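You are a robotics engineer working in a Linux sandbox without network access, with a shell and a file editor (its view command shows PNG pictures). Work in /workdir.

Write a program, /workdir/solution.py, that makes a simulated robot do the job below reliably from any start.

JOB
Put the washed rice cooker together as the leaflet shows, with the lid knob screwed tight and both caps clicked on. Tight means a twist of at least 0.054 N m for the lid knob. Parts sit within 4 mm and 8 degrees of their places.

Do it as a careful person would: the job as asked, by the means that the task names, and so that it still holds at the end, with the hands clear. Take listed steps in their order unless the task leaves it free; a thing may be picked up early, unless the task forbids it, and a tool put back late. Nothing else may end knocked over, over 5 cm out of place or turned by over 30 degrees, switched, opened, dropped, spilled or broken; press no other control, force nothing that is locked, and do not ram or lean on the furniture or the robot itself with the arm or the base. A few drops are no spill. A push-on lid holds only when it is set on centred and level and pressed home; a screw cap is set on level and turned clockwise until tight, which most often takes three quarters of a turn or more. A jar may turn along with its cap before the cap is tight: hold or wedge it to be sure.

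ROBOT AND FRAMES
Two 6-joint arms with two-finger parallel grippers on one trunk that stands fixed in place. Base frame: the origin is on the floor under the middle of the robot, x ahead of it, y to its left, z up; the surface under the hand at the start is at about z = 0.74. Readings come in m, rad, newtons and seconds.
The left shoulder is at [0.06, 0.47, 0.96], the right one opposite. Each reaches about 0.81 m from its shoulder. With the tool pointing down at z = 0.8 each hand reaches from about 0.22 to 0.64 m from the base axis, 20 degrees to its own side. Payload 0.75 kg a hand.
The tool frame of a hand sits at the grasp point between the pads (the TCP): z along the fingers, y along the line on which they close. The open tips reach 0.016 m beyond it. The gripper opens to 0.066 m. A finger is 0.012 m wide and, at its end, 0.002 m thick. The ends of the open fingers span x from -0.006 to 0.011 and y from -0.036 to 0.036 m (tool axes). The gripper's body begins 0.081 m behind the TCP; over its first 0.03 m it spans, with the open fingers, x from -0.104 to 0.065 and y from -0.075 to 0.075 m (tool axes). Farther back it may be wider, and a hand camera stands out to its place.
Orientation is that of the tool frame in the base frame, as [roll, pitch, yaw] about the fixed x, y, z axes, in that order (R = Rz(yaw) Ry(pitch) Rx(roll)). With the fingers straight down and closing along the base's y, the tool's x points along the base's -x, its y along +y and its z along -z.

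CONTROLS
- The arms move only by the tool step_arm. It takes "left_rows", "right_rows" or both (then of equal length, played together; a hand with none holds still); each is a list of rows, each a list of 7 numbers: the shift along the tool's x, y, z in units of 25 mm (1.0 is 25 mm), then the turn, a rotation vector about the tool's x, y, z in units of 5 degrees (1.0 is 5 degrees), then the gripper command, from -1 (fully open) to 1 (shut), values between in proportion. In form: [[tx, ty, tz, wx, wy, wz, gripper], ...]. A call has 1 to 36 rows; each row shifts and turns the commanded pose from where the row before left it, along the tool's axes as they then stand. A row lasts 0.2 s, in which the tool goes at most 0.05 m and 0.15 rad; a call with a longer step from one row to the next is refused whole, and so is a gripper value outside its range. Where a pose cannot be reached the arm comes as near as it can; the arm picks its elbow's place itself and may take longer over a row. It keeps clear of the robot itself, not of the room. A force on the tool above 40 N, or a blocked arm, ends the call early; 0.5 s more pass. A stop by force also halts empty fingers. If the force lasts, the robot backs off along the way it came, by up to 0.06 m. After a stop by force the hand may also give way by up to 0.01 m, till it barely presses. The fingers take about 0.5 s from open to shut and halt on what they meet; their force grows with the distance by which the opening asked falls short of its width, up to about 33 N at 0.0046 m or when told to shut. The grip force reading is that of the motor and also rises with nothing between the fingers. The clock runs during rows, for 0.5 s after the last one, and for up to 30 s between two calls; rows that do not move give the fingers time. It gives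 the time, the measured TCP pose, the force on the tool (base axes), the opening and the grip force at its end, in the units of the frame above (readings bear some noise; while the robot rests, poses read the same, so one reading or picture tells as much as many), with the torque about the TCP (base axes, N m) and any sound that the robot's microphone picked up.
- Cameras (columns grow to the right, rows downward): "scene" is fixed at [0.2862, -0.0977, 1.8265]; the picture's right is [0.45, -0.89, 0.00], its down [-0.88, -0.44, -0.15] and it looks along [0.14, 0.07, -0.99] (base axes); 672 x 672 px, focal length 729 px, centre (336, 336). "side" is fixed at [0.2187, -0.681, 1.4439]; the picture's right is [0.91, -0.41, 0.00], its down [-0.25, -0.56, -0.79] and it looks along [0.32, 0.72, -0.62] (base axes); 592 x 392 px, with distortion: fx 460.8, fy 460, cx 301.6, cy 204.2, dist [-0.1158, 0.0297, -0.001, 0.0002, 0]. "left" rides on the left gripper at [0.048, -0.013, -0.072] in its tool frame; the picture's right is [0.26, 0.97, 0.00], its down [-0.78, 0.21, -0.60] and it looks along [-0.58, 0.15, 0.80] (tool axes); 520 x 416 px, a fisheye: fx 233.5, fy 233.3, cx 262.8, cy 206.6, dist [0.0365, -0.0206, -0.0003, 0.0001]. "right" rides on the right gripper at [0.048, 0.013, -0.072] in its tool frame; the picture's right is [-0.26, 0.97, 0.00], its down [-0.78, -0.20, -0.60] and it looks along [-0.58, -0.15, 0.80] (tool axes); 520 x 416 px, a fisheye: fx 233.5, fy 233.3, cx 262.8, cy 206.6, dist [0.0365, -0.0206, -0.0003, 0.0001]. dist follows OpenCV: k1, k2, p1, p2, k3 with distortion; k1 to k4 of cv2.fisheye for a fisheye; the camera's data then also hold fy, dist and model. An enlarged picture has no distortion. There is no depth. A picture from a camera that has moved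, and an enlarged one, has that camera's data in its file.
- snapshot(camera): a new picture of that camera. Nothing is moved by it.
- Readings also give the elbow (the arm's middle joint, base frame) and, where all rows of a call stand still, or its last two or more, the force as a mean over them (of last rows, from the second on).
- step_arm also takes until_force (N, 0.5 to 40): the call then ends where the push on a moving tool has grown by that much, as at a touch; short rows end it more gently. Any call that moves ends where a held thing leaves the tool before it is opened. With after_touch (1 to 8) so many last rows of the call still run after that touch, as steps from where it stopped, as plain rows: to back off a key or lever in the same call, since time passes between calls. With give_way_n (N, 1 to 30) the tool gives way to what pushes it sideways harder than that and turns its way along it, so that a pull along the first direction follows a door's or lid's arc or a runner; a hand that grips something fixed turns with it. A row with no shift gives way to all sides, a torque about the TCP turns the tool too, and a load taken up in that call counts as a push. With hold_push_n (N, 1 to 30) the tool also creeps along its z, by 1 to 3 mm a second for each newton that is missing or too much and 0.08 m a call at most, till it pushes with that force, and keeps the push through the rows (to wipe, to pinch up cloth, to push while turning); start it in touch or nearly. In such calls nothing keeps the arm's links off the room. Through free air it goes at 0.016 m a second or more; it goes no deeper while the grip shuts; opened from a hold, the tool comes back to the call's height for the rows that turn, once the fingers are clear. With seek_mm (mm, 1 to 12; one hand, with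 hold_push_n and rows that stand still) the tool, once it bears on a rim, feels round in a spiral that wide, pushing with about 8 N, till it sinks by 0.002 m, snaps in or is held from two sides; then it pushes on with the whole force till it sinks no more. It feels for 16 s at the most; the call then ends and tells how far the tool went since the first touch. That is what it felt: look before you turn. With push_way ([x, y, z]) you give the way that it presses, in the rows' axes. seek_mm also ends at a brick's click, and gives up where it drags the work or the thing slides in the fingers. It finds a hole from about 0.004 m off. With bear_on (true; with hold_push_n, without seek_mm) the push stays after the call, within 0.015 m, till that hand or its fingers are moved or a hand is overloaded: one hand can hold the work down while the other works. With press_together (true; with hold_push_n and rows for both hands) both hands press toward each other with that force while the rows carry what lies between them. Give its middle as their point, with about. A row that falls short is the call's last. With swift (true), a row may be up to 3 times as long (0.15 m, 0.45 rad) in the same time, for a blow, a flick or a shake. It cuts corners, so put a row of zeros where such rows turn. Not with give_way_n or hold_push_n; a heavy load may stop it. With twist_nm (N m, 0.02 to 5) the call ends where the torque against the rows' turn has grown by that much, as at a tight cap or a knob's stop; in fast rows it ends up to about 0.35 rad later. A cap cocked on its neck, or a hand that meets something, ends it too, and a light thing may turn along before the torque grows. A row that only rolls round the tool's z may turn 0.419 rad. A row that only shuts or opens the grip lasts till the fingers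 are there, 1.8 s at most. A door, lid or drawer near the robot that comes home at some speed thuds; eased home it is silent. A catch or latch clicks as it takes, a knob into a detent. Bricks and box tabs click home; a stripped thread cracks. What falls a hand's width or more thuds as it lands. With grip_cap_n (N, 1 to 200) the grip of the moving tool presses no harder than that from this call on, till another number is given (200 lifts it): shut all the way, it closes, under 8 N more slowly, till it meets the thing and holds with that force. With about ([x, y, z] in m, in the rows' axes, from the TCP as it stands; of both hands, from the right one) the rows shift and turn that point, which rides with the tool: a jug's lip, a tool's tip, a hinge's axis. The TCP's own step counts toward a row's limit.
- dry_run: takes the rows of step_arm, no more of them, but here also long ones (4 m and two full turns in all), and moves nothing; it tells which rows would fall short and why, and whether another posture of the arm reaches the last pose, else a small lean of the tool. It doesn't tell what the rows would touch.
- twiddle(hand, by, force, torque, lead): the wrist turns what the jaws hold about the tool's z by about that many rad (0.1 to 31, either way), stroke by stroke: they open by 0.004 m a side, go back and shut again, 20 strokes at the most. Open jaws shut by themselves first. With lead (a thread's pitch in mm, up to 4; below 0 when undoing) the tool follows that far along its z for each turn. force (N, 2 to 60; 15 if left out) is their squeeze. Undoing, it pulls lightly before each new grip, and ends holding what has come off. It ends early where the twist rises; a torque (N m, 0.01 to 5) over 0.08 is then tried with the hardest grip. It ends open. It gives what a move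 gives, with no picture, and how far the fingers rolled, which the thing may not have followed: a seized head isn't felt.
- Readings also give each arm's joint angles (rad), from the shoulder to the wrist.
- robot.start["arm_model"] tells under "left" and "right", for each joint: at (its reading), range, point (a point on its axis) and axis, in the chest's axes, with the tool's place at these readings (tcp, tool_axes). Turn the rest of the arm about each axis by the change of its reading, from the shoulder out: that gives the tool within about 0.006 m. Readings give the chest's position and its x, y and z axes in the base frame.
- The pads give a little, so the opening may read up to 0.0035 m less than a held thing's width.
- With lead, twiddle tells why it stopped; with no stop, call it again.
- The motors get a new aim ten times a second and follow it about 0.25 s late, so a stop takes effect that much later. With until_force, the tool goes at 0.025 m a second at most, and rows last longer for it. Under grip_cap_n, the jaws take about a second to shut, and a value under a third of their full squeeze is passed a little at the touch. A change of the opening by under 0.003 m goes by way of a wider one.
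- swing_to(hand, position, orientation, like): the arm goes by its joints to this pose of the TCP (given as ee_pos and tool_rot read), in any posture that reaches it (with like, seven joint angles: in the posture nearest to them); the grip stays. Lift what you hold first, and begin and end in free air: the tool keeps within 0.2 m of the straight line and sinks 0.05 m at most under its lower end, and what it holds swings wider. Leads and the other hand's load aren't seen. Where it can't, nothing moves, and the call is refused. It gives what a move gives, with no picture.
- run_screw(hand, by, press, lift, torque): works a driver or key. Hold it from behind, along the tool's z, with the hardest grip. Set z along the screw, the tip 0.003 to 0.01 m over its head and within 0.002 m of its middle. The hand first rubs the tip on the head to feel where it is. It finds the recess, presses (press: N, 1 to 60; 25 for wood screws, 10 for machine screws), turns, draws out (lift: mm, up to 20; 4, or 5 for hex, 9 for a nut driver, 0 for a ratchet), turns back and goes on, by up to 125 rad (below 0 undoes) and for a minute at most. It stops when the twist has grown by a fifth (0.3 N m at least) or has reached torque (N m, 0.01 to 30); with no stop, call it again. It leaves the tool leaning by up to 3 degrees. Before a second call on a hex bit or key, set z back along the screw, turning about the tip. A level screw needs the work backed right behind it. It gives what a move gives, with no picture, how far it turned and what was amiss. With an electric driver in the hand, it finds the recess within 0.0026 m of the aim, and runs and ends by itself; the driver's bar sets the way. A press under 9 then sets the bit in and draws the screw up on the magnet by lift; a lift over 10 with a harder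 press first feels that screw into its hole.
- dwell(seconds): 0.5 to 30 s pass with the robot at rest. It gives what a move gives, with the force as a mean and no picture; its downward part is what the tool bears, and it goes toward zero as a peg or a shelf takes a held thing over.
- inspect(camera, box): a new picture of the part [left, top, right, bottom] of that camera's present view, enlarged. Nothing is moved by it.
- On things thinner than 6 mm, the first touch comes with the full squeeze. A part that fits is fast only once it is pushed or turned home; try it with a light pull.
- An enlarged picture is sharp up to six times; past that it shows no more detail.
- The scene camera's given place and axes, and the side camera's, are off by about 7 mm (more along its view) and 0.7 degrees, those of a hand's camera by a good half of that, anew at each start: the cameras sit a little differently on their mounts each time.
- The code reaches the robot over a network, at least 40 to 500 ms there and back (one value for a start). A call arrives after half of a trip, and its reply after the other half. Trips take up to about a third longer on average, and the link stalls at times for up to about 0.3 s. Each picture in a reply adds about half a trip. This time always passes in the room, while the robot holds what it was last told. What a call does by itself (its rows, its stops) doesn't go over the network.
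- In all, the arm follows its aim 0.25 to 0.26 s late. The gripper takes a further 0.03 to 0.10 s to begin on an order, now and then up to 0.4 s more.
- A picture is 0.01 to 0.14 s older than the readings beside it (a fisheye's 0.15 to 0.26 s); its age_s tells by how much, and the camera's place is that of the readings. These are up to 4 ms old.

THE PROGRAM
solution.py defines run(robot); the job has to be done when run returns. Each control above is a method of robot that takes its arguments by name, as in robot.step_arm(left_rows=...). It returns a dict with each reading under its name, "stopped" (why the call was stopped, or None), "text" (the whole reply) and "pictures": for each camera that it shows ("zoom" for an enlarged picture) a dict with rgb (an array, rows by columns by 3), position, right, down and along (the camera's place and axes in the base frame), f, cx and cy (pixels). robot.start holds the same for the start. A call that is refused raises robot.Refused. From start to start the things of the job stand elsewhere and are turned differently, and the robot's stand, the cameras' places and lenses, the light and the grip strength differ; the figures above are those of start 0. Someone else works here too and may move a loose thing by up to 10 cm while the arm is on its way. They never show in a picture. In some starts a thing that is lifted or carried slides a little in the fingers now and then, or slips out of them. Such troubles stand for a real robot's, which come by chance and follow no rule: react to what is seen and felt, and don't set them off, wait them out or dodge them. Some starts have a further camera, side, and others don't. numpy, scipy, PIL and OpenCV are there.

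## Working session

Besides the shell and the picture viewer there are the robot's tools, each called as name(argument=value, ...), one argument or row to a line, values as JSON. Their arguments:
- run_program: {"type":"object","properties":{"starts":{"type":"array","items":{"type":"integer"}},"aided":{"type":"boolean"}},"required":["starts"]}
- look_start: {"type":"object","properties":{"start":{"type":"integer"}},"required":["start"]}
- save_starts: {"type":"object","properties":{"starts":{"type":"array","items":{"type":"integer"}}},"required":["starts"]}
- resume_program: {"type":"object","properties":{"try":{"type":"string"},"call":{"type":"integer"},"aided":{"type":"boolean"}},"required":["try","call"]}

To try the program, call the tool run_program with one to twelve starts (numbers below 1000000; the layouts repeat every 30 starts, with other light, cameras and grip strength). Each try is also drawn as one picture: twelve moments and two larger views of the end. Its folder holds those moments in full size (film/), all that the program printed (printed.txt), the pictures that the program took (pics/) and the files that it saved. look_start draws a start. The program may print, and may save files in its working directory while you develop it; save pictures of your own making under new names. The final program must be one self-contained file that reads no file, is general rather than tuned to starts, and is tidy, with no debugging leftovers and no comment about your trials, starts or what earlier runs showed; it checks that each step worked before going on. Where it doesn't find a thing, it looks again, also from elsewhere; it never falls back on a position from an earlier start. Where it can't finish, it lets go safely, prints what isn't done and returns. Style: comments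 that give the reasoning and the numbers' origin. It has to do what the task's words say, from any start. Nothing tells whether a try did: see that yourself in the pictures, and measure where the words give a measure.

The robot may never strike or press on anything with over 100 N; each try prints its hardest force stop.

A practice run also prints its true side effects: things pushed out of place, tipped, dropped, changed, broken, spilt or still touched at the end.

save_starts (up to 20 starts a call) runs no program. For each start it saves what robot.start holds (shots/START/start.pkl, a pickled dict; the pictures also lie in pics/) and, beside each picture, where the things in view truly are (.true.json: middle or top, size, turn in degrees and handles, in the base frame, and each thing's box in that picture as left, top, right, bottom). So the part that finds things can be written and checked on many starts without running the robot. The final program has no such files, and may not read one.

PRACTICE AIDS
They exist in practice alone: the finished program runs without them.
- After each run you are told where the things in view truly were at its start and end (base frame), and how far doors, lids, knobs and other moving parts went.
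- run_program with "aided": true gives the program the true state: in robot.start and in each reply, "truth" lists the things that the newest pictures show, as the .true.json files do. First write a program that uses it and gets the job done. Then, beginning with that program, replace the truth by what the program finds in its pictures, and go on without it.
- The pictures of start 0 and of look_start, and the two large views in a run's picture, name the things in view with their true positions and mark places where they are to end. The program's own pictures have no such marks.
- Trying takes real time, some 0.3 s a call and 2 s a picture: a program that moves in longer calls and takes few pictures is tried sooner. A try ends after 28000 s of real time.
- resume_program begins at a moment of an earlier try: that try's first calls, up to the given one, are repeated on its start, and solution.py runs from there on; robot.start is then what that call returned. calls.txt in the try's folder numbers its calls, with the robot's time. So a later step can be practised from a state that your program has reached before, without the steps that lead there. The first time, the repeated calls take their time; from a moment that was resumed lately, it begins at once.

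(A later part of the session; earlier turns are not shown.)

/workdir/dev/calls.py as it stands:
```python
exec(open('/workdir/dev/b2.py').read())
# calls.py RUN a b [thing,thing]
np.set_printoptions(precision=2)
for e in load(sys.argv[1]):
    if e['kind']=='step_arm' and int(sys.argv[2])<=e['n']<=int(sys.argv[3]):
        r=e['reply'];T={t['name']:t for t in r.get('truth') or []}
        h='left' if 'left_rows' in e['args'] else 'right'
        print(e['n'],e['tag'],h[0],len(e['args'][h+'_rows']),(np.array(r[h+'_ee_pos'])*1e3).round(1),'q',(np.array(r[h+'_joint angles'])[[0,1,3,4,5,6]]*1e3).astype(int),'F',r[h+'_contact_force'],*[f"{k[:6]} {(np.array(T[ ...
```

run_program(
  starts=[222,225,134,136,137,138,139,140,141,142],
  aided=true,
)

```text
start 222: the program ran to its end; ended at 1287 s after 648 calls; force stops 0; side effects: none; picture: runs/043_start222/film.png
truly, at the start (base frame, m): inner pot middle [0.536, 0.229, 0.789], turned -90.0 degrees; steam basket middle [0.369, 0.229, 0.768], turned -90.0 degrees; cooker lid middle [0.513, -0.223, 0.769], turned -171.0 degrees; drip cup middle [0.288, 0.076, 0.769], turned -74.0 degrees; paddle holder middle [0.318, -0.178, 0.771], turned -102.0 degrees; rice paddle middle [0.356, -0.272, 0.824], turned -90.0 degrees; lid knob middle [0.273, 0.02, 0.756], turned -42.0 degrees; vent cap middle [0.308, -0.103, 0.757], turned 102.0 degrees; switch cap middle [0.342, 0.134, 0.757], turned -166.0 degrees; rice cooker middle [0.501, 0.015, 0.802], turned -90.0 degrees; walnut board middle [0.451, 0.004, 0.761], turned -90.0 degrees; white cruet middle [0.666, 0.219, 0.778], turned -50.0 degrees; tamari flask middle [0.316, -0.405, 0.756], turned -87.0 degrees; dinner tray middle [0.394,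 0.484, 0.749], turned -90.0 degrees; green teacup middle [0.674, 0.139, 0.773], turned -90.0 degrees; mirin flask middle [0.391, -0.405, 0.756], turned -94.0 degrees
truly, at the end (base frame, m): inner pot middle [0.518, 0.004, 0.834], turned -78.0 degrees; steam basket middle [0.517, 0.005, 0.867], turned 149.0 degrees; cooker lid middle [0.516, 0.004, 0.889], turned -180.0 degrees; drip cup middle [0.516, 0.105, 0.819], turned -90.0 degrees; paddle holder middle [0.516, -0.093, 0.821], turned -90.0 degrees; rice paddle middle [0.515, -0.1, 0.876], turned -89.0 degrees; lid knob middle [0.516, 0.004, 0.908], turned 110.0 degrees; vent cap middle [0.308, -0.103, 0.757], turned 102.0 degrees; switch cap middle [0.419, 0.004, 0.801], turned -90.0 degrees; dinner tray middle [0.394, 0.484, 0.749], turned -90.0 degrees; brown carton back bottom flap middle [0.332, -0.745, 0.751], turned to 0.0 degrees (shut 90.0, open 0.0); brown carton front bottom flap middle [0.332, -0.605, 0.742], turned to 0.0 degrees (shut 90.0, open 0.0); brown carton left bottom flap middle [0.336, -0.575, 0.748], turned to 0.0 degrees (shut 90.0, open 0.0); brown carton back wall middle [0.416, -0.745, 0.751], turned to 178.0 degrees (shut 90.0, open 0.0); brown carton middle [0.416, -0.605, 0.742], turned -90.0 degrees; brown carton left wall middle [0.416, -0.575, 0.748], turned to 2.0 degrees (shut 90.0, open 0.0)
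truly, parts that move: brown carton back bottom flap turns from 90 (shut) to 0 (open) degrees: 0 at the start, 0 to 0 on the way, 0 at the end; brown carton front bottom flap turns from 90 (shut) to 0 (open) degrees: 0 at the start, 0 to 0 on the way, 0 at the end; brown carton left bottom flap turns from 90 (shut) to 0 (open) degrees: 0 at the start, 0 to 0 on the way, 0 at the end; brown carton back wall turns from 90 (shut) to 0 (open) degrees: 178 at the start, 178 to 178 on the way, 178 at the end; brown carton left wall turns from 90 (shut) to 0 (open) degrees: 2 at the start, 2 to 2 on the way, 2 at the end
vent cap: the vent is not to be seen.
vent cap: the vent is not to be seen.
vent cap: the vent is not to be seen.
vent cap: the vent is not to be seen.
vent cap: the vent is not to be seen.
Not done: vent cap.

start 225: the program ran to its end; ended at 647 s after 468 calls; force stops 0; side effects: none; picture: runs/043_start225/film.png
truly, at the start (base frame, m): inner pot middle [0.586, 0.279, 0.789], turned -90.0 degrees; steam basket middle [0.419, 0.279, 0.768], turned -90.0 degrees; cooker lid middle [0.64, -0.151, 0.769], turned -84.0 degrees; drip cup middle [0.386, -0.06, 0.769], turned 88.0 degrees; paddle holder middle [0.318, -0.188, 0.761], turned -7.0 degrees; rice paddle middle [0.406, -0.222, 0.824], turned -90.0 degrees; lid knob middle [0.313, 0.106, 0.751], turned 162.0 degrees; vent cap middle [0.439, -0.153, 0.757], turned 2.0 degrees; switch cap middle [0.403, 0.156, 0.757], turned -155.0 degrees; rice cooker middle [0.551, 0.065, 0.802], turned -90.0 degrees; walnut board middle [0.501, 0.054, 0.761], turned -90.0 degrees; tamari flask middle [0.366, -0.355, 0.756], turned -87.0 degrees; mirin flask middle [0.441,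 -0.355, 0.756], turned -94.0 degrees
truly, at the end (base frame, m): inner pot middle [0.566, 0.054, 0.834], turned -136.0 degrees; steam basket middle [0.566, 0.054, 0.867], turned -45.0 degrees; cooker lid middle [0.567, 0.054, 0.889], turned -87.0 degrees; drip cup middle [0.565, 0.156, 0.819], turned 90.0 degrees; paddle holder middle [0.566, -0.043, 0.821], turned -90.0 degrees; rice paddle middle [0.566, -0.051, 0.876], turned 90.0 degrees; lid knob middle [0.567, 0.054, 0.911], turned -74.0 degrees; vent cap middle [0.439, -0.153, 0.757], turned 2.0 degrees; switch cap middle [0.469, 0.054, 0.801], turned -91.0 degrees; dinner tray middle [0.444, 0.534, 0.749], turned -90.0 degrees; brown carton back bottom flap middle [0.382, -0.695, 0.751], turned to 0.0 degrees (shut 90.0, open 0.0); brown carton right bottom flap middle [0.386, -0.725, 0.744], turned to -0.0 degrees (shut 90.0, open 0.0)
truly, parts that move: brown carton back bottom flap turns from 90 (shut) to 0 (open) degrees: 0 at the start, 0 to 0 on the way, 0 at the end; brown carton right bottom flap turns from 90 (shut) to 0 (open) degrees: -0 at the start, -0 to -0 on the way, -0 at the end
lid knob: the vent is not to be seen.
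lid knob: the vent is not to be seen.
lid knob: the vent is not to be seen.
lid knob: the vent is not to be seen.
lid knob: the vent is not to be seen.
vent cap: the vent is not to be seen.
vent cap: the vent is not to be seen.
vent cap: the vent is not to be seen.
vent cap: the vent is not to be seen.
vent cap: the vent is not to be seen.
Not done: lid knob, vent cap.

start 134: the program ran to its end; ended at 1519 s after 790 calls; force stops 0; side effects: none; picture: runs/043_start134/film.png
truly, at the start (base frame, m): inner pot middle [0.586, 0.279, 0.789], turned -90.0 degrees; steam basket middle [0.367, 0.299, 0.768], turned -80.0 degrees; cooker lid middle [0.653, -0.146, 0.769], turned 81.0 degrees; drip cup middle [0.408, 0.076, 0.769], turned -89.0 degrees; paddle holder middle [0.384, -0.104, 0.771], turned 50.0 degrees; rice paddle middle [0.406, -0.222, 0.824], turned -90.0 degrees; lid knob middle [0.328, 0.046, 0.758], turned 31.0 degrees; vent cap middle [0.492, -0.172, 0.757], turned -65.0 degrees; switch cap middle [0.322, -0.097, 0.747], turned -61.0 degrees; tamari flask middle [0.366, -0.355, 0.756], turned -87.0 degrees; mirin flask middle [0.441, -0.355, 0.756], turned -94.0 degrees; starch packet middle [0.521, -0.353, 0.758], turned -85.0 degrees; sesame tin middle [0.606, -0.31, 0.759], turned -82.0 degrees; rice cooker middle [0.551, 0.065, 0.802], turned -90.0 degrees; walnut board middle [0.501, 0.054, 0.761], turned -90.0 degrees; ginger tin middle [0.611, -0.39, 0.76], turned -102.0 degrees
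truly, at the end (base frame, m): inner pot middle [0.568, 0.053, 0.834], turned -68.0 degrees; steam basket middle [0.568, 0.053, 0.867], turned -48.0 degrees; cooker lid middle [0.567, 0.053, 0.889], turned -91.0 degrees; drip cup middle [0.566, 0.154, 0.819], turned -90.0 degrees; paddle holder middle [0.567, -0.043, 0.821], turned -90.0 degrees; rice paddle middle [0.568, -0.051, 0.876], turned 90.0 degrees; lid knob middle [0.567, 0.053, 0.908], turned 147.0 degrees; vent cap middle [0.605, 0.052, 0.9], turned -21.0 degrees; switch cap middle [0.469, 0.054, 0.801], turned -90.0 degrees; tamari flask middle [0.366, -0.355, 0.756], turned -87.0 degrees; brown carton left bottom flap middle [0.386, -0.525, 0.748], turned to 0.0 degrees (shut 90.0, open 0.0); brown carton front bottom flap middle [0.382, -0.555, 0.742], turned to 0.0 degrees (shut 90.0, open 0.0); dinner tray middle [0.444, 0.534, 0.749], turned -90.0 degrees; mirin flask middle [0.441, -0.355, 0.756], turned -94.0 degrees; brown carton left wall middle [0.466, -0.525, 0.748], turned to 2.0 degrees (shut 90.0, open 0.0); brown carton middle [0.466, -0.555, 0.742], turned -90.0 degrees
truly, parts that move: brown carton left bottom flap turns from 90 (shut) to 0 (open) degrees: 0 at the start, 0 to 0 on the way, 0 at the end; brown carton front bottom flap turns from 90 (shut) to 0 (open) degrees: 0 at the start, 0 to 0 on the way, 0 at the end; brown carton left wall turns from 90 (shut) to 0 (open) degrees: 2 at the start, 2 to 2 on the way, 2 at the end
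The rice cooker is put together.

start 136: the program ran to its end; ended at 1532 s after 742 calls; force stops 0; side effects: none; picture: runs/043_start136/film.png
truly, at the start (base frame, m): inner pot middle [0.586, 0.279, 0.789], turned -90.0 degrees; steam basket middle [0.384, 0.286, 0.768], turned 114.0 degrees; cooker lid middle [0.586, -0.176, 0.769], turned -90.0 degrees; drip cup middle [0.556, -0.071, 0.769], turned -90.0 degrees; paddle holder middle [0.395, -0.021, 0.771], turned 114.0 degrees; rice paddle middle [0.406, -0.222, 0.824], turned -90.0 degrees; lid knob middle [0.366, -0.083, 0.761], turned 96.0 degrees; vent cap middle [0.323, -0.173, 0.747], turned 57.0 degrees; switch cap middle [0.328, 0.103, 0.754], turned 133.0 degrees; rice cooker middle [0.551, 0.065, 0.802], turned -90.0 degrees; walnut board middle [0.501, 0.054, 0.761], turned -90.0 degrees; tamari flask middle [0.366, -0.355, 0.756], turned -87.0 degrees; mirin flask middle [0.441, -0.355, 0.756], turned -94.0 degrees
truly, at the end (base frame, m): inner pot middle [0.569, 0.054, 0.834], turned -77.0 degrees; steam basket middle [0.568, 0.055, 0.867], turned 117.0 degrees; cooker lid middle [0.568, 0.054, 0.889], turned -92.0 degrees; drip cup middle [0.568, 0.154, 0.819], turned -90.0 degrees; paddle holder middle [0.567, -0.043, 0.821], turned -91.0 degrees; rice paddle middle [0.567, -0.05, 0.876], turned 89.0 degrees; lid knob middle [0.568, 0.054, 0.908], turned 140.0 degrees; vent cap middle [0.606, 0.053, 0.9], turned 27.0 degrees; switch cap middle [0.47, 0.054, 0.801], turned -92.0 degrees; tamari flask middle [0.366, -0.355, 0.756], turned -87.0 degrees; brown carton left bottom flap middle [0.386, -0.525, 0.748], turned to 0.0 degrees (shut 90.0,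 open 0.0); brown carton front bottom flap middle [0.382, -0.555, 0.742], turned to 0.0 degrees (shut 90.0, open 0.0); dinner tray middle [0.444, 0.534, 0.749], turned -90.0 degrees; mirin flask middle [0.441, -0.355, 0.756], turned -94.0 degrees; brown carton left wall middle [0.466, -0.525, 0.748], turned to 2.0 degrees (shut 90.0, open 0.0); brown carton middle [0.466, -0.555, 0.742], turned -90.0 degrees
truly, parts that move: brown carton left bottom flap turns from 90 (shut) to 0 (open) degrees: 0 at the start, 0 to 0 on the way, 0 at the end; brown carton front bottom flap turns from 90 (shut) to 0 (open) degrees: 0 at the start, 0 to 0 on the way, 0 at the end; brown carton left wall turns from 90 (shut) to 0 (open) degrees: 2 at the start, 2 to 2 on the way, 2 at the end
The rice cooker is put together.

start 137: the program ran to its end; ended at 1186 s after 648 calls; force stops 0; side effects: none; picture: runs/043_start137/film.png
truly, at the start (base frame, m): inner pot middle [0.531, 0.204, 0.789], turned 85.0 degrees; steam basket middle [0.369, 0.229, 0.768], turned -90.0 degrees; cooker lid middle [0.605, -0.19, 0.769], turned -175.0 degrees; drip cup middle [0.358, 0.127, 0.769], turned 74.0 degrees; paddle holder middle [0.327, -0.149, 0.771], turned -95.0 degrees; rice paddle middle [0.356, -0.272, 0.824], turned -90.0 degrees; lid knob middle [0.424, -0.145, 0.761], turned -96.0 degrees; vent cap middle [0.266, -0.066, 0.747], turned 104.0 degrees; switch cap middle [0.296, 0.013, 0.757], turned -4.0 degrees; rice cooker middle [0.501, 0.015, 0.802], turned -90.0 degrees; walnut board middle [0.451, 0.004, 0.761], turned -90.0 degrees; tamari flask middle [0.316, -0.405, 0.756], turned -87.0 degrees; mirin flask middle [0.391, -0.405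, 0.756], turned -94.0 degrees; starch packet middle [0.471, -0.403, 0.758], turned -85.0 degrees; sesame tin middle [0.556, -0.36, 0.759], turned -82.0 degrees
truly, at the end (base frame, m): inner pot middle [0.518, 0.004, 0.834], turned -47.0 degrees; steam basket middle [0.518, 0.003, 0.867], turned -103.0 degrees; cooker lid middle [0.517, 0.004, 0.889], turned -91.0 degrees; drip cup middle [0.516, 0.105, 0.819], turned 90.0 degrees; paddle holder middle [0.515, -0.093, 0.821], turned -92.0 degrees; rice paddle middle [0.514, -0.1, 0.876], turned -92.0 degrees; lid knob middle [0.517, 0.004, 0.908], turned -38.0 degrees; vent cap middle [0.555, 0.003, 0.9], turned 72.0 degrees; switch cap middle [0.419, 0.004, 0.801], turned 87.0 degrees; tamari flask middle [0.316, -0.405, 0.756], turned -87.0 degrees; mirin flask middle [0.391, -0.405, 0.756], turned -94.0 degrees; dinner tray middle [0.394, 0.484, 0.749], turned -90.0 degrees; brown carton left bottom flap middle [0.336, -0.575, 0.748], turned to 0.0 degrees (shut 90.0, open 0.0); starch packet middle [0.471, -0.403, 0.758], turned -85.0 degrees; brown carton front bottom flap middle [0.332, -0.605, 0.742], turned to 0.0 degrees (shut 90.0, open 0.0); brown carton left wall middle [0.416, -0.575, 0.748], turned to 2.0 degrees (shut 90.0, open 0.0)
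truly, parts that move: brown carton left bottom flap turns from 90 (shut) to 0 (open) degrees: 0 at the start, 0 to 0 on the way, 0 at the end; brown carton front bottom flap turns from 90 (shut) to 0 (open) degrees: 0 at the start, 0 to 0 on the way, 0 at the end; brown carton left wall turns from 90 (shut) to 0 (open) degrees: 2 at the start, 2 to 2 on the way, 2 at the end; brown carton left top flap turns from 90 (shut) to 0 (open) degrees: 0 at the start, 0 to 0 on the way, 0 at the end
lid: the lid is not where it should be.
The rice cooker is put together.

start 138: the program ran to its end; ended at 1682 s after 986 calls; force stops 0; side effects: none; picture: runs/043_start138/film.png
truly, at the start (base frame, m): inner pot middle [0.536, 0.329, 0.789], turned -90.0 degrees; steam basket middle [0.369, 0.342, 0.768], turned 176.0 degrees; cooker lid middle [0.585, -0.077, 0.769], turned 92.0 degrees; drip cup middle [0.364, 0.035, 0.769], turned -165.0 degrees; paddle holder middle [0.438, -0.185, 0.771], turned 18.0 degrees; rice paddle middle [0.356, -0.172, 0.824], turned -90.0 degrees; lid knob middle [0.277, -0.097, 0.757], turned 134.0 degrees; vent cap middle [0.273, 0.215, 0.747], turned 91.0 degrees; switch cap middle [0.268, 0.169, 0.748], turned -114.0 degrees; tamari flask middle [0.316, -0.305, 0.756], turned -87.0 degrees; mirin flask middle [0.391, -0.305, 0.756], turned -94.0 degrees; starch packet middle [0.471, -0.303, 0.758], turned -85.0 degrees; rice cooker middle [0.501, 0.115, 0.802], turned -90.0 degrees; sesame tin middle [0.556, -0.26, 0.759], turned -82.0 degrees; walnut board middle [0.451, 0.104, 0.761], turned -90.0 degrees; ginger tin middle [0.561, -0.34, 0.76], turned -102.0 degrees
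truly, at the end (base frame, m): inner pot middle [0.514, 0.099, 0.834], turned -154.0 degrees; steam basket middle [0.514, 0.101, 0.867], turned -144.0 degrees; cooker lid middle [0.514, 0.101, 0.889], turned -95.0 degrees; drip cup middle [0.517, 0.202, 0.819], turned 86.0 degrees; paddle holder middle [0.509, 0.004, 0.821], turned -92.0 degrees; rice paddle middle [0.51, -0.003, 0.876], turned 88.0 degrees; lid knob middle [0.514, 0.101, 0.908], turned -109.0 degrees; vent cap middle [0.552, 0.098, 0.9], turned -80.0 degrees; switch cap middle [0.416, 0.106, 0.801], turned 87.0 degrees; brown carton left bottom flap middle [0.336, -0.475, 0.748], turned to 0.0 degrees (shut 90.0, open 0.0); brown carton front bottom flap middle [0.332, -0.505, 0.742], turned to 0.0 degrees (shut 90.0, open 0.0); brown carton left wall middle [0.416, -0.475, 0.748], turned to 2.0 degrees (shut 90.0, open 0.0); tamari flask middle [0.316, -0.305, 0.756], turned -87.0 degrees; dinner tray middle [0.394, 0.584, 0.749], turned -90.0 degrees; brown carton middle [0.416, -0.505, 0.742], turned -90.0 degrees; mirin flask middle [0.391, -0.305, 0.756], turned -94.0 degrees
truly, parts that move: brown carton left bottom flap turns from 90 (shut) to 0 (open) degrees: 0 at the start, 0 to 0 on the way, 0 at the end; brown carton front bottom flap turns from 90 (shut) to 0 (open) degrees: 0 at the start, 0 to 0 on the way, 0 at the end; brown carton left wall turns from 90 (shut) to 0 (open) degrees: 2 at the start, 2 to 2 on the way, 2 at the end; brown carton back bottom flap turns from 90 (shut) to 0 (open) degrees: 0 at the start, 0 to 0 on the way, 0 at the end
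switch cap: no way to take the switch cap to its place.
switch cap: the switch cap would not go in.
The rice cooker is put together.

start 139: the program ran to its end; ended at 1813 s after 1002 calls; force stops 0; side effects: none; picture: runs/043_start139/film.png
truly, at the start (base frame, m): inner pot middle [0.636, 0.279, 0.789], turned -90.0 degrees; steam basket middle [0.469, 0.279, 0.768], turned -90.0 degrees; cooker lid middle [0.636, -0.176, 0.769], turned -90.0 degrees; drip cup middle [0.453, 0.166, 0.769], turned -168.0 degrees; paddle holder middle [0.531, -0.148, 0.771], turned 159.0 degrees; rice paddle middle [0.456, -0.222, 0.824], turned -90.0 degrees; lid knob middle [0.363, -0.112, 0.751], turned -158.0 degrees; vent cap middle [0.462, 0.099, 0.757], turned -2.0 degrees; switch cap middle [0.441, -0.075, 0.757], turned 64.0 degrees; walnut board middle [0.551, 0.054, 0.761], turned -90.0 degrees; rice cooker middle [0.601, 0.065, 0.802], turned -90.0 degrees; tamari flask middle [0.416, -0.355, 0.756], turned -87.0 degrees; mirin flask middle [0.491, -0.355, 0.756], turned -94.0 degrees
truly, at the end (base frame, m): inner pot middle [0.619, 0.054, 0.834], turned -109.0 degrees; steam basket middle [0.617, 0.054, 0.867], turned -54.0 degrees; cooker lid middle [0.616, 0.055, 0.889], turned -92.0 degrees; drip cup middle [0.617, 0.155, 0.819], turned -91.0 degrees; paddle holder middle [0.614, -0.043, 0.821], turned -91.0 degrees; rice paddle middle [0.613, -0.052, 0.876], turned -91.0 degrees; lid knob middle [0.616, 0.055, 0.908], turned -176.0 degrees; vent cap middle [0.654, 0.053, 0.9], turned -49.0 degrees; switch cap middle [0.519, 0.056, 0.801], turned 88.0 degrees; tamari flask middle [0.416, -0.355, 0.756], turned -87.0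 degrees; brown carton left bottom flap middle [0.436, -0.525, 0.748], turned to 0.0 degrees (shut 90.0, open 0.0); brown carton front bottom flap middle [0.432, -0.555, 0.742], turned to 0.0 degrees (shut 90.0, open 0.0); mirin flask middle [0.491, -0.355, 0.756], turned -94.0 degrees; dinner tray middle [0.494, 0.534, 0.749], turned -90.0 degrees; brown carton left wall middle [0.516, -0.525, 0.748], turned to 2.0 degrees (shut 90.0, open 0.0); brown carton middle [0.516, -0.555, 0.742], turned -90.0 degrees
truly, parts that move: brown carton left bottom flap turns from 90 (shut) to 0 (open) degrees: 0 at the start, 0 to 0 on the way, 0 at the end; brown carton front bottom flap turns from 90 (shut) to 0 (open) degrees: 0 at the start, 0 to 0 on the way, 0 at the end; brown carton left wall turns from 90 (shut) to 0 (open) degrees: 2 at the start, 2 to 2 on the way, 2 at the end
lid: stopped in row 8 (right hand): the held thing left the tool; the commanded pose is now the measured one.
paddle holder: the paddle holder is not where it should be.
paddle: the paddle is not where it should be.
The rice cooker is put together.

start 140: the program ran to its end; ended at 1121 s after 654 calls; force stops 0; side effects: none; picture: runs/043_start140/film.png
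truly, at the start (base frame, m): inner pot middle [0.586, 0.279, 0.789], turned -90.0 degrees; steam basket middle [0.419, 0.279, 0.768], turned -90.0 degrees; cooker lid middle [0.55, -0.168, 0.769], turned -157.0 degrees; drip cup middle [0.348, 0.114, 0.769], turned -76.0 degrees; paddle holder middle [0.349, -0.158, 0.771], turned 26.0 degrees; rice paddle middle [0.406, -0.222, 0.824], turned -90.0 degrees; lid knob middle [0.338, -0.239, 0.761], turned -44.0 degrees; vent cap middle [0.397, 0.1, 0.757], turned 78.0 degrees; switch cap middle [0.361, -0.003, 0.757], turned 104.0 degrees; tamari flask middle [0.366, -0.355, 0.756], turned -87.0 degrees; mirin flask middle [0.441, -0.355, 0.756], turned -94.0 degrees; starch packet middle [0.521, -0.353, 0.758], turned -85.0 degrees; sesame tin middle [0.606, -0.31, 0.759], turned -82.0 degrees; rice cooker middle [0.551, 0.065, 0.802], turned -90.0 degrees; walnut board middle [0.501, 0.054, 0.761], turned -90.0 degrees; ginger tin middle [0.611, -0.39, 0.76], turned -102.0 degrees
truly, at the end (base frame, m): inner pot middle [0.568, 0.054, 0.834], turned -132.0 degrees; steam basket middle [0.568, 0.054, 0.867], turned -119.0 degrees; cooker lid middle [0.566, 0.055, 0.889], turned -91.0 degrees; drip cup middle [0.566, 0.156, 0.819], turned -90.0 degrees; paddle holder middle [0.567, -0.043, 0.821], turned -88.0 degrees; rice paddle middle [0.57, -0.05, 0.876], turned -90.0 degrees; lid knob middle [0.566, 0.055, 0.908], turned 29.0 degrees; vent cap middle [0.604, 0.055, 0.9], turned -22.0 degrees; switch cap middle [0.47, 0.054, 0.801], turned 88.0 degrees; tamari flask middle [0.366, -0.355, 0.756], turned -87.0 degrees; brown carton left bottom flap middle [0.386, -0.525, 0.748], turned to 0.0 degrees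 (shut 90.0, open 0.0); brown carton front bottom flap middle [0.382, -0.555, 0.742], turned to 0.0 degrees (shut 90.0, open 0.0); dinner tray middle [0.444, 0.534, 0.749], turned -90.0 degrees; mirin flask middle [0.441, -0.355, 0.756], turned -94.0 degrees; brown carton left wall middle [0.466, -0.525, 0.748], turned to 2.0 degrees (shut 90.0, open 0.0); brown carton middle [0.466, -0.555, 0.742], turned -90.0 degrees
truly, parts that move: brown carton left bottom flap turns from 90 (shut) to 0 (open) degrees: 0 at the start, 0 to 0 on the way, 0 at the end; brown carton front bottom flap turns from 90 (shut) to 0 (open) degrees: 0 at the start, 0 to 0 on the way, 0 at the end; brown carton left wall turns from 90 (shut) to 0 (open) degrees: 2 at the start, 2 to 2 on the way, 2 at the end
steam basket: the steam basket is not where it should be.
The rice cooker is put together.

start 141: the program ran to its end; ended at 1374 s after 815 calls; force stops 0; side effects: none; picture: runs/043_start141/film.png
truly, at the start (base frame, m): inner pot middle [0.636, 0.329, 0.789], turned -90.0 degrees; steam basket middle [0.469, 0.329, 0.768], turned -90.0 degrees; cooker lid middle [0.626, -0.075, 0.769], turned -4.0 degrees; drip cup middle [0.441, 0.163, 0.769], turned 42.0 degrees; paddle holder middle [0.397, -0.145, 0.771], turned 179.0 degrees; rice paddle middle [0.456, -0.172, 0.824], turned -90.0 degrees; lid knob middle [0.418, 0.23, 0.761], turned -174.0 degrees; vent cap middle [0.517, -0.025, 0.757], turned 84.0 degrees; switch cap middle [0.39, -0.048, 0.757], turned -114.0 degrees; tamari flask middle [0.416, -0.305, 0.756], turned -87.0 degrees; mirin flask middle [0.491, -0.305, 0.756], turned -94.0 degrees; walnut board middle [0.551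, 0.104, 0.761], turned -90.0 degrees; rice cooker middle [0.601, 0.115, 0.802], turned -90.0 degrees; starch packet middle [0.571, -0.303, 0.758], turned -85.0 degrees; sesame tin middle [0.656, -0.26, 0.759], turned -82.0 degrees
truly, at the end (base frame, m): inner pot middle [0.617, 0.105, 0.834], turned -118.0 degrees; steam basket middle [0.617, 0.104, 0.867], turned 165.0 degrees; cooker lid middle [0.617, 0.104, 0.889], turned -91.0 degrees; drip cup middle [0.617, 0.204, 0.819], turned 88.0 degrees; paddle holder middle [0.612, 0.007, 0.821], turned -95.0 degrees; rice paddle middle [0.611, 0.002, 0.876], turned -94.0 degrees; lid knob middle [0.617, 0.104, 0.908], turned 110.0 degrees; vent cap middle [0.655, 0.103, 0.9], turned -5.0 degrees; switch cap middle [0.518, 0.106, 0.801], turned -93.0 degrees; brown carton left bottom flap middle [0.436, -0.475, 0.748], turned to 0.0 degrees (shut 90.0, open 0.0); brown carton front bottom flap middle [0.432, -0.505, 0.742], turned to 0.0 degrees (shut 90.0, open 0.0); tamari flask middle [0.416, -0.305, 0.756], turned -87.0 degrees; brown carton left wall middle [0.516, -0.475, 0.748], turned to 2.0 degrees (shut 90.0, open 0.0); dinner tray middle [0.494, 0.584, 0.749], turned -90.0 degrees; brown carton middle [0.516, -0.505, 0.742], turned -90.0 degrees; brown carton back bottom flap middle [0.432, -0.645, 0.751], turned to 0.0 degrees (shut 90.0, open 0.0)
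truly, parts that move: brown carton left bottom flap turns from 90 (shut) to 0 (open) degrees: 0 at the start, 0 to 0 on the way, 0 at the end; brown carton front bottom flap turns from 90 (shut) to 0 (open) degrees: 0 at the start, 0 to 0 on the way, 0 at the end; brown carton left wall turns from 90 (shut) to 0 (open) degrees: 2 at the start, 2 to 2 on the way, 2 at the end; brown carton back bottom flap turns from 90 (shut) to 0 (open) degrees: 0 at the start, 0 to 0 on the way, 0 at the end; brown carton left top flap turns from 90 (shut) to 0 (open) degrees: 0 at the start, 0 to 0 on the way, 0 at the end
drip cup: the drip cup is not where it should be.
The rice cooker is put together.

start 142: the program ran to its end; ended at 1323 s after 740 calls; force stops 0; side effects: none; picture: runs/043_start142/film.png
truly, at the start (base frame, m): inner pot middle [0.536, 0.229, 0.789], turned -90.0 degrees; steam basket middle [0.339, 0.212, 0.768], turned 170.0 degrees; cooker lid middle [0.578, -0.22, 0.769], turned -69.0 degrees; drip cup middle [0.41, -0.158, 0.769], turned 55.0 degrees; paddle holder middle [0.285, -0.301, 0.771], turned -20.0 degrees; rice paddle middle [0.356, -0.272, 0.824], turned -90.0 degrees; lid knob middle [0.308, -0.155, 0.761], turned 38.0 degrees; vent cap middle [0.276, -0.225, 0.747], turned 121.0 degrees; switch cap middle [0.291, -0.081, 0.757], turned -60.0 degrees; rice cooker middle [0.501, 0.015, 0.802], turned -90.0 degrees; walnut board middle [0.451, 0.004, 0.761], turned -90.0 degrees; green teacup middle [0.674, 0.139, 0.773], turned -90.0 degrees; white cruet middle [0.666, 0.219, 0.778], turned -50.0 degrees; tamari flask middle [0.316, -0.405, 0.756], turned -87.0 degrees; mirin flask middle [0.391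, -0.405, 0.756], turned -94.0 degrees; yellow shaker middle [0.661, 0.289, 0.766], turned -90.0 degrees
truly, at the end (base frame, m): inner pot middle [0.519, 0.002, 0.834], turned 176.0 degrees; steam basket middle [0.517, 0.004, 0.867], turned 60.0 degrees; cooker lid middle [0.517, 0.004, 0.889], turned -90.0 degrees; drip cup middle [0.516, 0.105, 0.819], turned 90.0 degrees; paddle holder middle [0.516, -0.093, 0.821], turned -89.0 degrees; rice paddle middle [0.515, -0.102, 0.876], turned -89.0 degrees; lid knob middle [0.517, 0.004, 0.908], turned -37.0 degrees; vent cap middle [0.555, 0.004, 0.901], turned 77.0 degrees; switch cap middle [0.419, 0.003, 0.801], turned -90.0 degrees; tamari flask middle [0.316, -0.405, 0.756], turned -87.0 degrees; dinner tray middle [0.394, 0.484, 0.749], turned -90.0 degrees; mirin flask middle [0.391, -0.405, 0.756], turned -94.0 degrees; brown carton left bottom flap middle [0.336, -0.575, 0.748], turned to 0.0 degrees (shut 90.0, open 0.0); starch packet middle [0.471, -0.403, 0.758], turned -85.0 degrees; brown carton left wall middle [0.416, -0.575, 0.748], turned to 2.0 degrees (shut 90.0, open 0.0); brown carton front bottom flap middle [0.332, -0.605, 0.742], turned to 0.0 degrees (shut 90.0, open 0.0)
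truly, parts that move: brown carton left bottom flap turns from 90 (shut) to 0 (open) degrees: 0 at the start, 0 to 0 on the way, 0 at the end; brown carton front bottom flap turns from 90 (shut) to 0 (open) degrees: 0 at the start, 0 to 0 on the way, 0 at the end; brown carton left wall turns from 90 (shut) to 0 (open) degrees: 2 at the start, 2 to 2 on the way, 2 at the end
drip cup: something is in the way.
drip cup: something is in the way.
The rice cooker is put together.
```

```bash
cd /workdir; grep -B8 -A12 "TROUBLE stopped" runs/043_start139/notes.txt | cut -c1-150; n=$(grep "TROUBLE stopped" runs/043_start139/notes.txt | head -1 | sed 's/^\[\([0-9]*\).*/\1/'); python3 dev/calls.py 043_start139 $((n-5)) $((n+4)) "cooker lid" | cut -c1-200; grep -h "\] lid [0-9]" runs/043_start222/notes.txt runs/043_start225/notes.txt | cut -c1-60 | tr '\n' ';'
```

```text
[212 417s] check lid 0.54 [ 0.1 -0.  -0.  -0.   0.2  0.2]
[212 417s] ===== lid Rw5:59@45>60@48
[215 422s] look lid 0.36 506 [  0.2   0.8  -0.2   2.3  -1.3 -22.8]
[222 430s]    sink [  0.8   0.3  -0.4  15.5 -14.9  11.2] balk 1.4 Fz 1.5
[222 430s] pick miss [  0.8   0.3   0.6  15.5 -14.9  11.2]
[223 432s] shut pad [  20.  -229.5   34.8] w 5.0 gf 27 F [1.5 0.5 0.6] M [-17.   8.  -6.]
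[224 436s] lifted pad [  18.2 -229.    61.3] w 5.0 gf 27 F [ 7.2  3.1 -7.6] M [14. -2. 11.]
[225 439s]    >> stopped in row 8 (right hand): the held thing left the tool; the commanded pose is now the measured one stopped in row 8 (right hand)
[225 439s] TROUBLE stopped in row 8 (right hand): the held thing left the tool; the commanded pose is now the measured one
[229 445s] cooker 0.6 [ 0.2 -0.1 -0.  -0.   0.   1.3]
[231 447s] search lid [  14.  -224.    22.8] 0.54
[231 448s] ===== lid Rw5:59@44>60@48
[234 453s] look lid 0.37 507 [  0.2   0.6  -0.2   1.4  -1.6 -25.9]
[240 461s]    sink [ 0.4 -0.7 -0.8 11.9 -9.2  3.8] balk 1.8 Fz 3.7
[240 461s] pick miss [ 0.4 -0.7  0.2 11.9 -9.2  3.8]
[241 463s] shut pad [  20.2 -227.5   35.2] w 5.0 gf 27 F [-1.3 -1.   0.7] M [ 8.  2. 14.]
[242 466s] lifted pad [  18.1 -228.2   59.6] w 5.0 gf 27 F [ 6.7  2.6 -7.4] M [13. -5. 13.]
[249 483s] held 0.3 190 0.3 192 [-0.1  0.2  0.7 -9.7 -6.5 -2.9]
[249 483s] base steam basket 0.54 30 [ 0.4  0.2 -0.4 -0.6 -2.2 -0. ]
[249 483s] room [0.1 0.1 0.1] free 13.5 elbow 0.64
[257 500s] peck 0 [0. 0.] hover [ -0.1   0.2 -10.2   0.1  -4.1   1.6]
220 pick r 3 [ 629.1 -181.2  794.7] q [  370   857  1506  2143   387 -2402] F [0.2, -0.5, 0.6] cooker [ 636 -176  769] y-90 t0 
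221 pick r 3 [ 628.  -181.8  792.6] q [  370   857  1511  2147   387 -2421] F [2.6, 1.0, -0.1] cooker [ 636 -176  769] y-90 t0 
222 pick r 3 [ 627.3 -181.9  791.2] q [  372   857  1513  2145   380 -2405] F [-0.1, -0.3, 1.5] cooker [ 636 -176  769] y-90 t0 
223 pick r 2 [ 627.6 -182.1  791.2] q [  372   859  1513  2154   380 -2412] F [2.0, 1.6, 1.4] cooker [ 636 -176  769] y-90 t0 
224 pick r 8 [ 626.2 -181.7  818.1] q [  374   791  1531  2028   353 -2288] F [7.1, 3.7, -6.5] cooker [ 634 -176  790] y-90 t1 
225 put r 17 [ 628.3 -157.3  916.3] q [  407   634  1442  1312   330 -1513] F [7.2, 2.9, -2.6] cooker [ 636 -175  769] y-91 t0 
226 put r 2 [ 627.2 -159.2  913.6] q [  405   630  1454  1332   325 -1529] F [4.0, 2.6, -2.6] cooker [ 636 -175  769] y-91 t0 
227 put r 10 [ 627.2 -161.1  980.1] q [  401   525  1421  1087   363 -1269] F [-0.3, 0.7, -3.2] cooker [ 636 -175  769] y-91 t0 
228 put r 15 [ 299.5 -449.3 1058.1] q [  80 -391 1969    9 1566   84] F [2.1, 0.5, 2.6] cooker [ 636 -175  769] y-91 t0 
[321 693s] lid 0.51 0.34;[359 856s] lid 0.52 0.32;[397 1018s] lid 0.53 0.32;[434 1185s] lid 0.55 0.27;[452 1259s] lid 0.6 0.23;[468 1312s] lid 0.56 0.25;[481 1351s] lid 0.6 0.36;[499 1424s] lid 0.57 0.31;[502 1430s] lid 0.56 0.32;[520 1505s] lid 0.55 0.2;[530 1528s] lid 0.56 0.21;[540 1551s] lid 0.55 0.2;[550 1573s] lid 0.56 0.21;[560 1593s] lid 0.55 0.21;[292 513s] lid 0.54 0.13;[298 522s] lid 0.53 0.14;[304 531s] lid 0.53 0.12;[310 540s] lid 0.53 0.13;[316 550s] lid 0.52 0.13;[319 559s] lid 0.53 0.13;[325 572s] lid 0.53 0.12;[331 586s] lid 0.52 0.13;[337 600s] lid 0.54 0.13;[343 613s] lid 0.52 0.12;
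```

```bash
cd /workdir; awk '/\] cooker/{f=1} f' runs/043_start138/notes.txt | awk '/FIT switch/{print;exit} {print}' | grep -v "sink\|  pad\|push" | cut -c1-140; echo; grep -B5 -A1 TROUBLE runs/043_start142/notes.txt | cut -c1-150
```

```text
[74 165s] cooker 0.59 [-0.   0.  -0.   0.  -0.  -0.2]
[75 167s] check switch cap 0.67 [ 0.  -0.  -0.  -2.2 -1.5 -1.9]
[75 168s] ===== switch cap Lw26:14@157>15@0
[77 172s] look switch cap 0.61 150 [-0.1  0.2 -1.8 -0.4 -0.1 -0.3]
[83 179s] pick miss [ 0.4 -1.1 -0.2  7.3  5.6  0.6]
[84 180s] shut pad [-248.8   66.    -0.9] w 25.4 gf 33 F [-2.6  3.4  0.4] M [2. 1. 4.]
[85 184s] lifted pad [-247.8   66.7   26.9] w 25.4 gf 33 F [ 0.5 -0.2 -4.3] M [-10. -14.   1.]
[92 199s] held 0.7 117 0.7 117 [-0.6  0.4  2.2 -3.4 48.1 -4.2]
[92 199s] base cooker 0.46 365 [ 0.1  0.3 -0.6 -3.5  3.6  0.4]
[92 199s] room [0.5 0.6 0.6] free 2.0 elbow 1.51
[95 204s] peck 0 [0. 0.] hover [  0.3  -0.2 -11.2   5.3   9.4   2.7]
[104 221s] held 0.56 55 0.56 55 [ -0.1  -0.1  -0.2   1.3 -19.6   2.6]
[104 222s] tipping 0.22/1.0 0.42/3.8 0.22/7.8 0.17/12.2 0.13/14.4
[104 222s] left [ 1.4 -0.   4.3]
[105 225s] open pad [-96.7   1.1  56.6] w 42.4 gf 0 F [ 0.8 -1.   0.7] M [ 7. -3. -1.]
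[107 228s] look switch cap 0.67 73 [  2.5   2.  -11.9 165.2 201.1 -36.4]
[107 230s] TROUBLE no way to take the switch cap to its place
[111 242s] cooker 0.59 [-0.   0.  -0.   0.  -0.  -0.3]
[113 245s] search switch cap [-34.  346.    8.8] 0.22
[114 247s] search switch cap [-212.   346.     8.8] 0.14
[115 250s] search switch cap [-96.4   0.   49.5] 0.49
[115 250s] hole switch cap [ 0.3  0.2 -0.9] sight 0.96 dark 0.18
[117 254s] hole switch cap [ 1.  -0.   0.3] sight 0.54 dark -0.58
[119 258s] hole switch cap [-1.   0.  -0.3] sight 0.08 dark -0.00
[119 258s] ===== switch cap Lw26:32@19>15@0
[121 262s] look switch cap 0.34 167 [ -6.2  -4.2  -0.2 -51.  -22.8  98.7]
[126 267s] pick miss [ 0.2  0.4 -0.9  6.5  0.8  0.7]
[127 269s] shut pad [-98.9  -2.9  61.7] w 25.7 gf 33 F [ 1.4 -3.4  1.5] M [17. 10. 14.]
[128 272s] lifted pad [-99.5  -1.2  90.3] w 25.7 gf 33 F [-0.4  0.9 -4.2] M [-19.  -7. -16.]
[135 290s] held 0.28 165 0.52 100 [-11.1   1.7   8.7 -36.7  -1.6 -31.9]
[135 290s] base cooker 0.39 518 [ 0.7 -0.4 -0.6  0.1  0.1  5.2]
[135 290s] room [0.6 0.6 0.6] free 5.0 elbow 1.50
[144 315s] peck 0 [0. 0.] hover [ -0.6  -0.4  -9.9 -25.7 -16.3  -7. ]
[151 331s] held 0.36 141 0.41 118 [ 0.1  0.1  1.8 -7.1 30.  24.4]
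[151 331s] tipping 0.29/2.7 0.26/2.5 0.38/6.3 0.19/10.0 0.19/13.2
[151 331s] left [-3.6 -0.4  5.6]
[159 346s] held 0.56 110 0.71 113 [  4.   -2.5  -7.3  63.4 246.2 119.9]
[159 347s] base cooker 0.39 512 [ 0.5 -0.5 -0.5 -1.  -0.2  5.3]
[159 347s] room [0.6 0.6 0.6] free 3.5 elbow 1.59
[164 354s] peck 0 [0. 0.] hover [ -0.3  -0.3 -11.7   3.9  -2.7   1.1]
[171 370s] held 0.56 114 0.56 114 [ 0.8 -0.5 -0.9 27.9 14.1 10.3]
[171 370s] tipping 0.25/2.7 0.21/4.1 0.30/8.6 0.35/8.0 0.17/12.8
[171 370s] left [-5.  -0.4  9.1]
[179 385s] held 0.76 109 0.76 109 [-0.4  0.   0.3  4.5 -5.6 12.3]
[179 385s] base cooker 0.41 510 [ 0.6  0.4 -0.4  4.9 -0.3  5. ]
[179 385s] room [0.6 0.6 0.6] free 3.3 elbow 1.64
[182 390s] peck 0 [0. 0.] hover [  0.2   0.3 -10.5  10.5  -0.9  -0.5]
[193 416s] held 0.55 111 0.55 111 [ -0.8   0.2   0.4   5.2 -29.8 -16.3]
[193 416s] tipping 0.24/0.7 0.33/5.0 0.43/4.6 0.15/9.1 0.14/14.6
[193 416s] left [-7.9 -2.8  4.9]
[194 421s] open pad [-100.7    5.4   53.6] w 42.1 gf 0 F [-0.9  1.9  0. ] M [-12.   0.  -7.]
[196 424s] look switch cap 0.58 185 [ 4.   3.1  0.3 10.9 30.4 31.4]
[196 424s] ===== switch cap Lw26:20@3>22@0
[198 427s] look switch cap 0.56 161 [  0.4   0.3  -0.6 -20.3   8.9 -15.4]
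[204 435s] pick miss [ 0.3  0.2 -0.2 12.   5.2  1.3]
[205 437s] shut pad [-87.7   5.5  53.8] w 25.4 gf 33 F [ 1.6 -2.2  2.7] M [17. 16. 11.]
[206 441s] lifted pad [-88.5   8.3  81.3] w 25.4 gf 33 F [-0.4  0.6 -4.9] M [-20. -12.  -7.]
[211 449s] held 0.66 145 0.66 145 [ -0.3  -0.    0.   11.5 -13.3  15.6]
[211 449s] base cooker 0.41 527 [-0.3 -0.3 -0.5  1.5  0.4 -3.8]
[211 449s] room [0.6 0.6 0.6] free 4.3 elbow 1.58
[223 470s] peck 0 [0. 0.] hover [ -0.6   1.1 -11.2   9.7   4.3   3. ]
[231 486s] held 0.53 149 0.54 150 [ 0.1 -0.1 -0.1  5.4 -1.1 -5.1]
[231 487s] tipping 0.20/2.9 0.24/3.4 0.27/7.7 0.34/7.5 0.17/11.9
[231 487s] left [-6.1 -0.   8.6]
[239 501s] held 0.6 153 0.62 148 [-0.   0.1 -0.  -4.3  4.5  3.7]
[239 501s] base cooker 0.39 524 [ 0.1 -0.3 -0.4  0.8 -0.8 -3.9]
[239 501s] room [0.6 0.6 0.6] free 4.2 elbow 1.57
[243 507s] peck 0 [0. 0.] hover [ 0.4  0.2 -9.3  8.5  2.7  8. ]
[251 525s] held 0.47 160 0.55 151 [ 0.  -0.1 -0.1 -0.7 -8.7 -3.8]
[251 525s] tipping 0.18/0.6 0.24/4.6 0.28/8.7 0.41/8.1 0.17/12.6
[251 525s] left [-7.5 -0.2  8.4]
[259 541s] held 0.65 141 0.65 142 [  0.1   0.3   0.  -30.7  12.3 -16.3]
[259 541s] base cooker 0.4 526 [ 0.2 -0.3 -0.4  0.8  0.1 -6.3]
[259 541s] room [0.6 0.6 0.6] free 3.9 elbow 1.57
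[263 549s] peck 0 [0. 0.] hover [  0.2  -0.4 -11.5   6.1   2.2   4.2]
[273 573s] held 0.72 138 0.72 138 [-0.   0.   0.  -1.1 -7.6 -4.1]
[273 574s] tipping 0.26/1.4 0.30/5.5 0.41/5.3 0.20/9.0 0.20/14.6
[273 574s] left [-4.1 -3.5  9.1]
[280 591s] held 0.68 142 0.68 142 [-0.2 -0.2  0.3 39.1  1.6 24.1]
[280 591s] base cooker 0.39 535 [ 0.4 -0.1 -0.3  1.4 -0.6 -3.8]
[280 591s] room [0.6 0.6 0.6] free 4.2 elbow 1.60
[288 605s] peck 0 [0. 0.] hover [  0.1   0.5 -11.4  13.5  11.    3. ]
[297 629s] held 0.57 145 0.57 145 [ 0.2 -0.  -0.3 -2.7  0.3 -4.7]
[297 629s] tipping 0.23/4.2 0.22/4.4 0.25/8.3 0.37/8.7 0.16/13.3
[297 629s] left [-5.6 -0.4  8.6]
[305 647s] held 0.65 146 0.65 146 [-0.1 -0.   0.2  3.9  2.3  5.2]
[305 647s] base cooker 0.39 521 [ 0.5 -0.1 -0.6  1.2  0.  -3.3]
[305 647s] room [0.6 0.6 0.6] free 4.2 elbow 1.57
[309 655s] peck 0 [0. 0.] hover [  0.2   0.1 -10.3  16.5   4.4   3.2]
[318 677s] held 0.51 126 0.55 149 [ 0.1 -0.  -0.3 -2.5 -5.2 -4.2]
[318 677s] tipping 0.24/2.4 0.29/5.1 0.29/8.6 0.28/8.1 0.18/12.3
[318 677s] left [-6.3 -0.2  9. ]
[325 693s] held 0.66 144 0.66 144 [  0.1   0.2  -0.  -27.7   8.6 -11.4]
[325 693s] base cooker 0.39 527 [ 0.8 -0.2 -0.5  1.3 -0.  -6.5]
[325 693s] room [0.6 0.6 0.6] free 4.0 elbow 1.56
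[330 702s] peck 0 [0. 0.] hover [ -0.1  -0.2 -10.4   7.2   1.1   0.5]
[339 724s] held 0.58 143 0.58 144 [ 0.  -0.  -0.1  0.7 -6.7 -1.1]
[339 724s] tipping 0.20/3.4 0.25/5.5 0.31/9.2 0.40/9.2 0.14/13.6
[339 724s] left [-7.1 -1.1  8.5]
[346 738s] held 0.72 137 0.72 137 [-0.2  0.2  0.4 -8.1  3.7 -4.3]
[346 738s] base cooker 0.39 542 [ 0.8 -0.3 -0.3  1.1 -0.4 -6.1]
[346 738s] room [0.6 0.6 0.6] free 4.1 elbow 1.59
[355 755s] peck 0 [0. 0.] hover [  0.1   0.3 -10.7   6.1   0.2  -0.5]
[365 773s] held 0.58 145 0.61 140 [ 0.1 -0.1 -0.2  0.8 -1.1 -3.2]
[365 773s] tipping 0.21/0.3 0.27/4.8 0.38/7.6 0.37/7.7 0.17/11.7
[365 773s] left [-6.1  0.2  8.8]
[366 777s] TROUBLE the switch cap would not go in
[378 803s] cooker 0.59 [  0.9  -0.5  -0.    0.   -0.  -10.5]
[380 806s] search switch cap [-32.  346.    8.8] 0.26
[381 808s] search switch cap [-214.   346.     8.8] 0.13
[382 809s] search switch cap [-95.5   0.5  49.5] 0.56
[382 809s] hole switch cap [ 0.  -0.1 -1. ] sight 0.97 dark 0.01
[384 813s] hole switch cap [ 1. -0.  0.] sight 0.53 dark 0.94
[384 817s] ===== switch cap Lw26:17@-11>15@-120 Lw26:45@59>45@0
[386 822s] look switch cap 0.49 179 [ 1.6 -0.9 -6.2 49.4 -0.3 20.9]
[391 830s] pick miss [-0.6  0.9  0.2  7.4  4.3  6.3]
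[392 833s] shut pad [-86.    4.1  54.9] w 25.4 gf 33 F [-1.6 -0.8  0.7] M [ -3. -13.  -7.]
[393 838s] lifted pad [-85.4   5.5  83.4] w 25.4 gf 33 F [-1.  1. -5.] M [-13. -13.  -8.]
[397 848s] held 0.57 185 0.6 190 [-1.2  0.3  1.7  7.6 41.  11.2]
[397 848s] room [0.6 0.6 0.6] free 4.5 elbow 1.93
[401 854s] peck 0 [0. 0.] hover [ 0.3  0.3 -3.1  0.8 10.6  0.2]
[403 856s] open pad [-175.7   79.6   12.6] w 42.4 gf 0 F [ 1.9 -1.4  1.7] M [ 6.  7. -8.]
[405 858s] look switch cap 0.42 255 [ 0.   0.8  0.4  6.3 -7.8 28.5]
[405 858s] ===== switch cap Lw26:45@61>45@0
[407 863s] look switch cap 0.69 170 [-0.5 -0.1  0.3 12.3 -4.9 -7.5]
[411 867s] pick miss [-0.4  0.8 -1.4  5.3  1.8 -0.6]
[412 869s] shut pad [-175.6   77.    11.8] w 25.4 gf 33 F [-2.2  3.1  2.7] M [17.  2.  6.]
[413 872s] lifted pad [-175.6   79.    40.1] w 25.4 gf 33 F [ 3.4 -6.6 -5. ] M [-17.  -4. -11.]
[418 887s] held 0.81 105 0.81 105 [ -1.9   0.4   2.8 -21.1 -52.6 -12.7]
[418 887s] base cooker 0.34 493 [ 0.2  0.4 -0.6  1.7  4.  -1.9]
[418 887s] room [0.5 0.5 0.5] free 5.5 elbow 1.81
[423 896s] peck 0 [0. 0.] hover [  0.1   0.1 -11.    7.5  -1.3   2.5]
[430 910s] peck 1 [-0.5  0.2] hover [  1.1  -4.6  -4.5   4.2 -14.4  15.9]
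[436 920s] held 0.78 104 0.78 104 [-0.   0.2  0.  -3.8  1.1 -0.9]
[436 920s] tipping 0.33/0.2 0.28/3.3 0.19/8.3 0.14/9.0 0.13/14.1
[436 920s] left [-1.  -0.2  6.5]
[443 932s] held 0.78 105 0.78 105 [ 0.  -0.  -0.1  2.7  0.6  2. ]
[443 932s] base cooker 0.33 599 [-0.3 -1.3 -0.5 -0.1 -0.9 -3.8]
[443 932s] room [0.5 0.5 0.5] free 5.4 elbow 1.81
[452 944s] peck 0 [0. 0.] hover [ -0.3   0.  -10.1   2.9  -2.9   7. ]
[463 972s] held 0.81 104 0.81 104 [-0.1 -0.1  0.1 -2.3 -1.  -1. ]
[463 973s] tipping 0.18/0.2 0.36/4.4 0.32/5.7 0.17/12.0 0.12/14.0
[463 973s] left [1.4 2.5 6.8]
[473 994s] held 0.8 106 0.8 106 [ 0.1 -0.  -0.1 -3.2  1.  -1.8]
[473 995s] base cooker 0.32 549 [-0.6 -1.4 -0.6 -3.3 -1.4 -7.2]
[473 995s] room [0.5 0.5 0.5] free 5.5 elbow 1.82
[479 1006s] peck 0 [0. 0.] hover [ -0.    0.5 -11.4   5.8  -5.1   8.6]
[489 1029s] held 0.75 104 0.75 104 [ 0.   0.2 -0.  -8.8 -1.2 -7.5]
[489 1029s] tipping 0.33/1.2 0.32/2.2 0.20/8.1 0.18/10.1 0.12/11.5
[489 1029s] left [-2.5  0.7  1.7]
[490 1032s] open pad [-104.1    1.1   59.2] w 42.4 gf 0 F [-0.9  2.5  0.6] M [-15.   7.  -9.]
[492 1035s] look switch cap 0.76 170 [ -1.5  -1.5   0.8  -2.4 -11.6 -27.9]
[494 1040s] cooker 0.58 [ -3.2  -2.7  -0.   -0.   -0.  -45.5]
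[494 1041s] press Lw0:15@-2>15@-2
[504 1060s]    >> None heard: snap
[505 1065s] FIT switch cap True {'switch cap'}

[119 251s] cooker 0.59 [ 0.1 -0.  -0.  -0.   0.   3.2]
[120 252s] check drip cup 0.61 [ 0.1 -0.  -0.  -0.3 -1.5 -0.3]
[120 252s] ===== drip cup Lw3:45@-34>45@0
[122 259s] look drip cup 0.57 251 [ 0.1 -0.2 -0.4 -2.3  3.4 -3.7]
[122 259s] mouth drip cup facing 0.97 54 0.76
[131 276s] TROUBLE something is in the way
[135 288s] cooker 0.59 [ 0.2 -0.  -0.  -0.   0.   3.2]
[137 292s] search drip cup [-102.  -164.    22.8] 0.63
[137 292s] mouth drip cup facing 0.95 58 0.85
[137 292s] ===== drip cup Lw3:52@-34>52@0
[139 297s] look drip cup 0.62 301 [ 0.3 -0.8 -0.7 -1.8  0.5 -6.1]
[139 297s] mouth drip cup facing 0.60 81 0.86
[149 316s] TROUBLE something is in the way
[153 326s] cooker 0.59 [ 0.1 -0.  -0.  -0.   0.   3.2]
```

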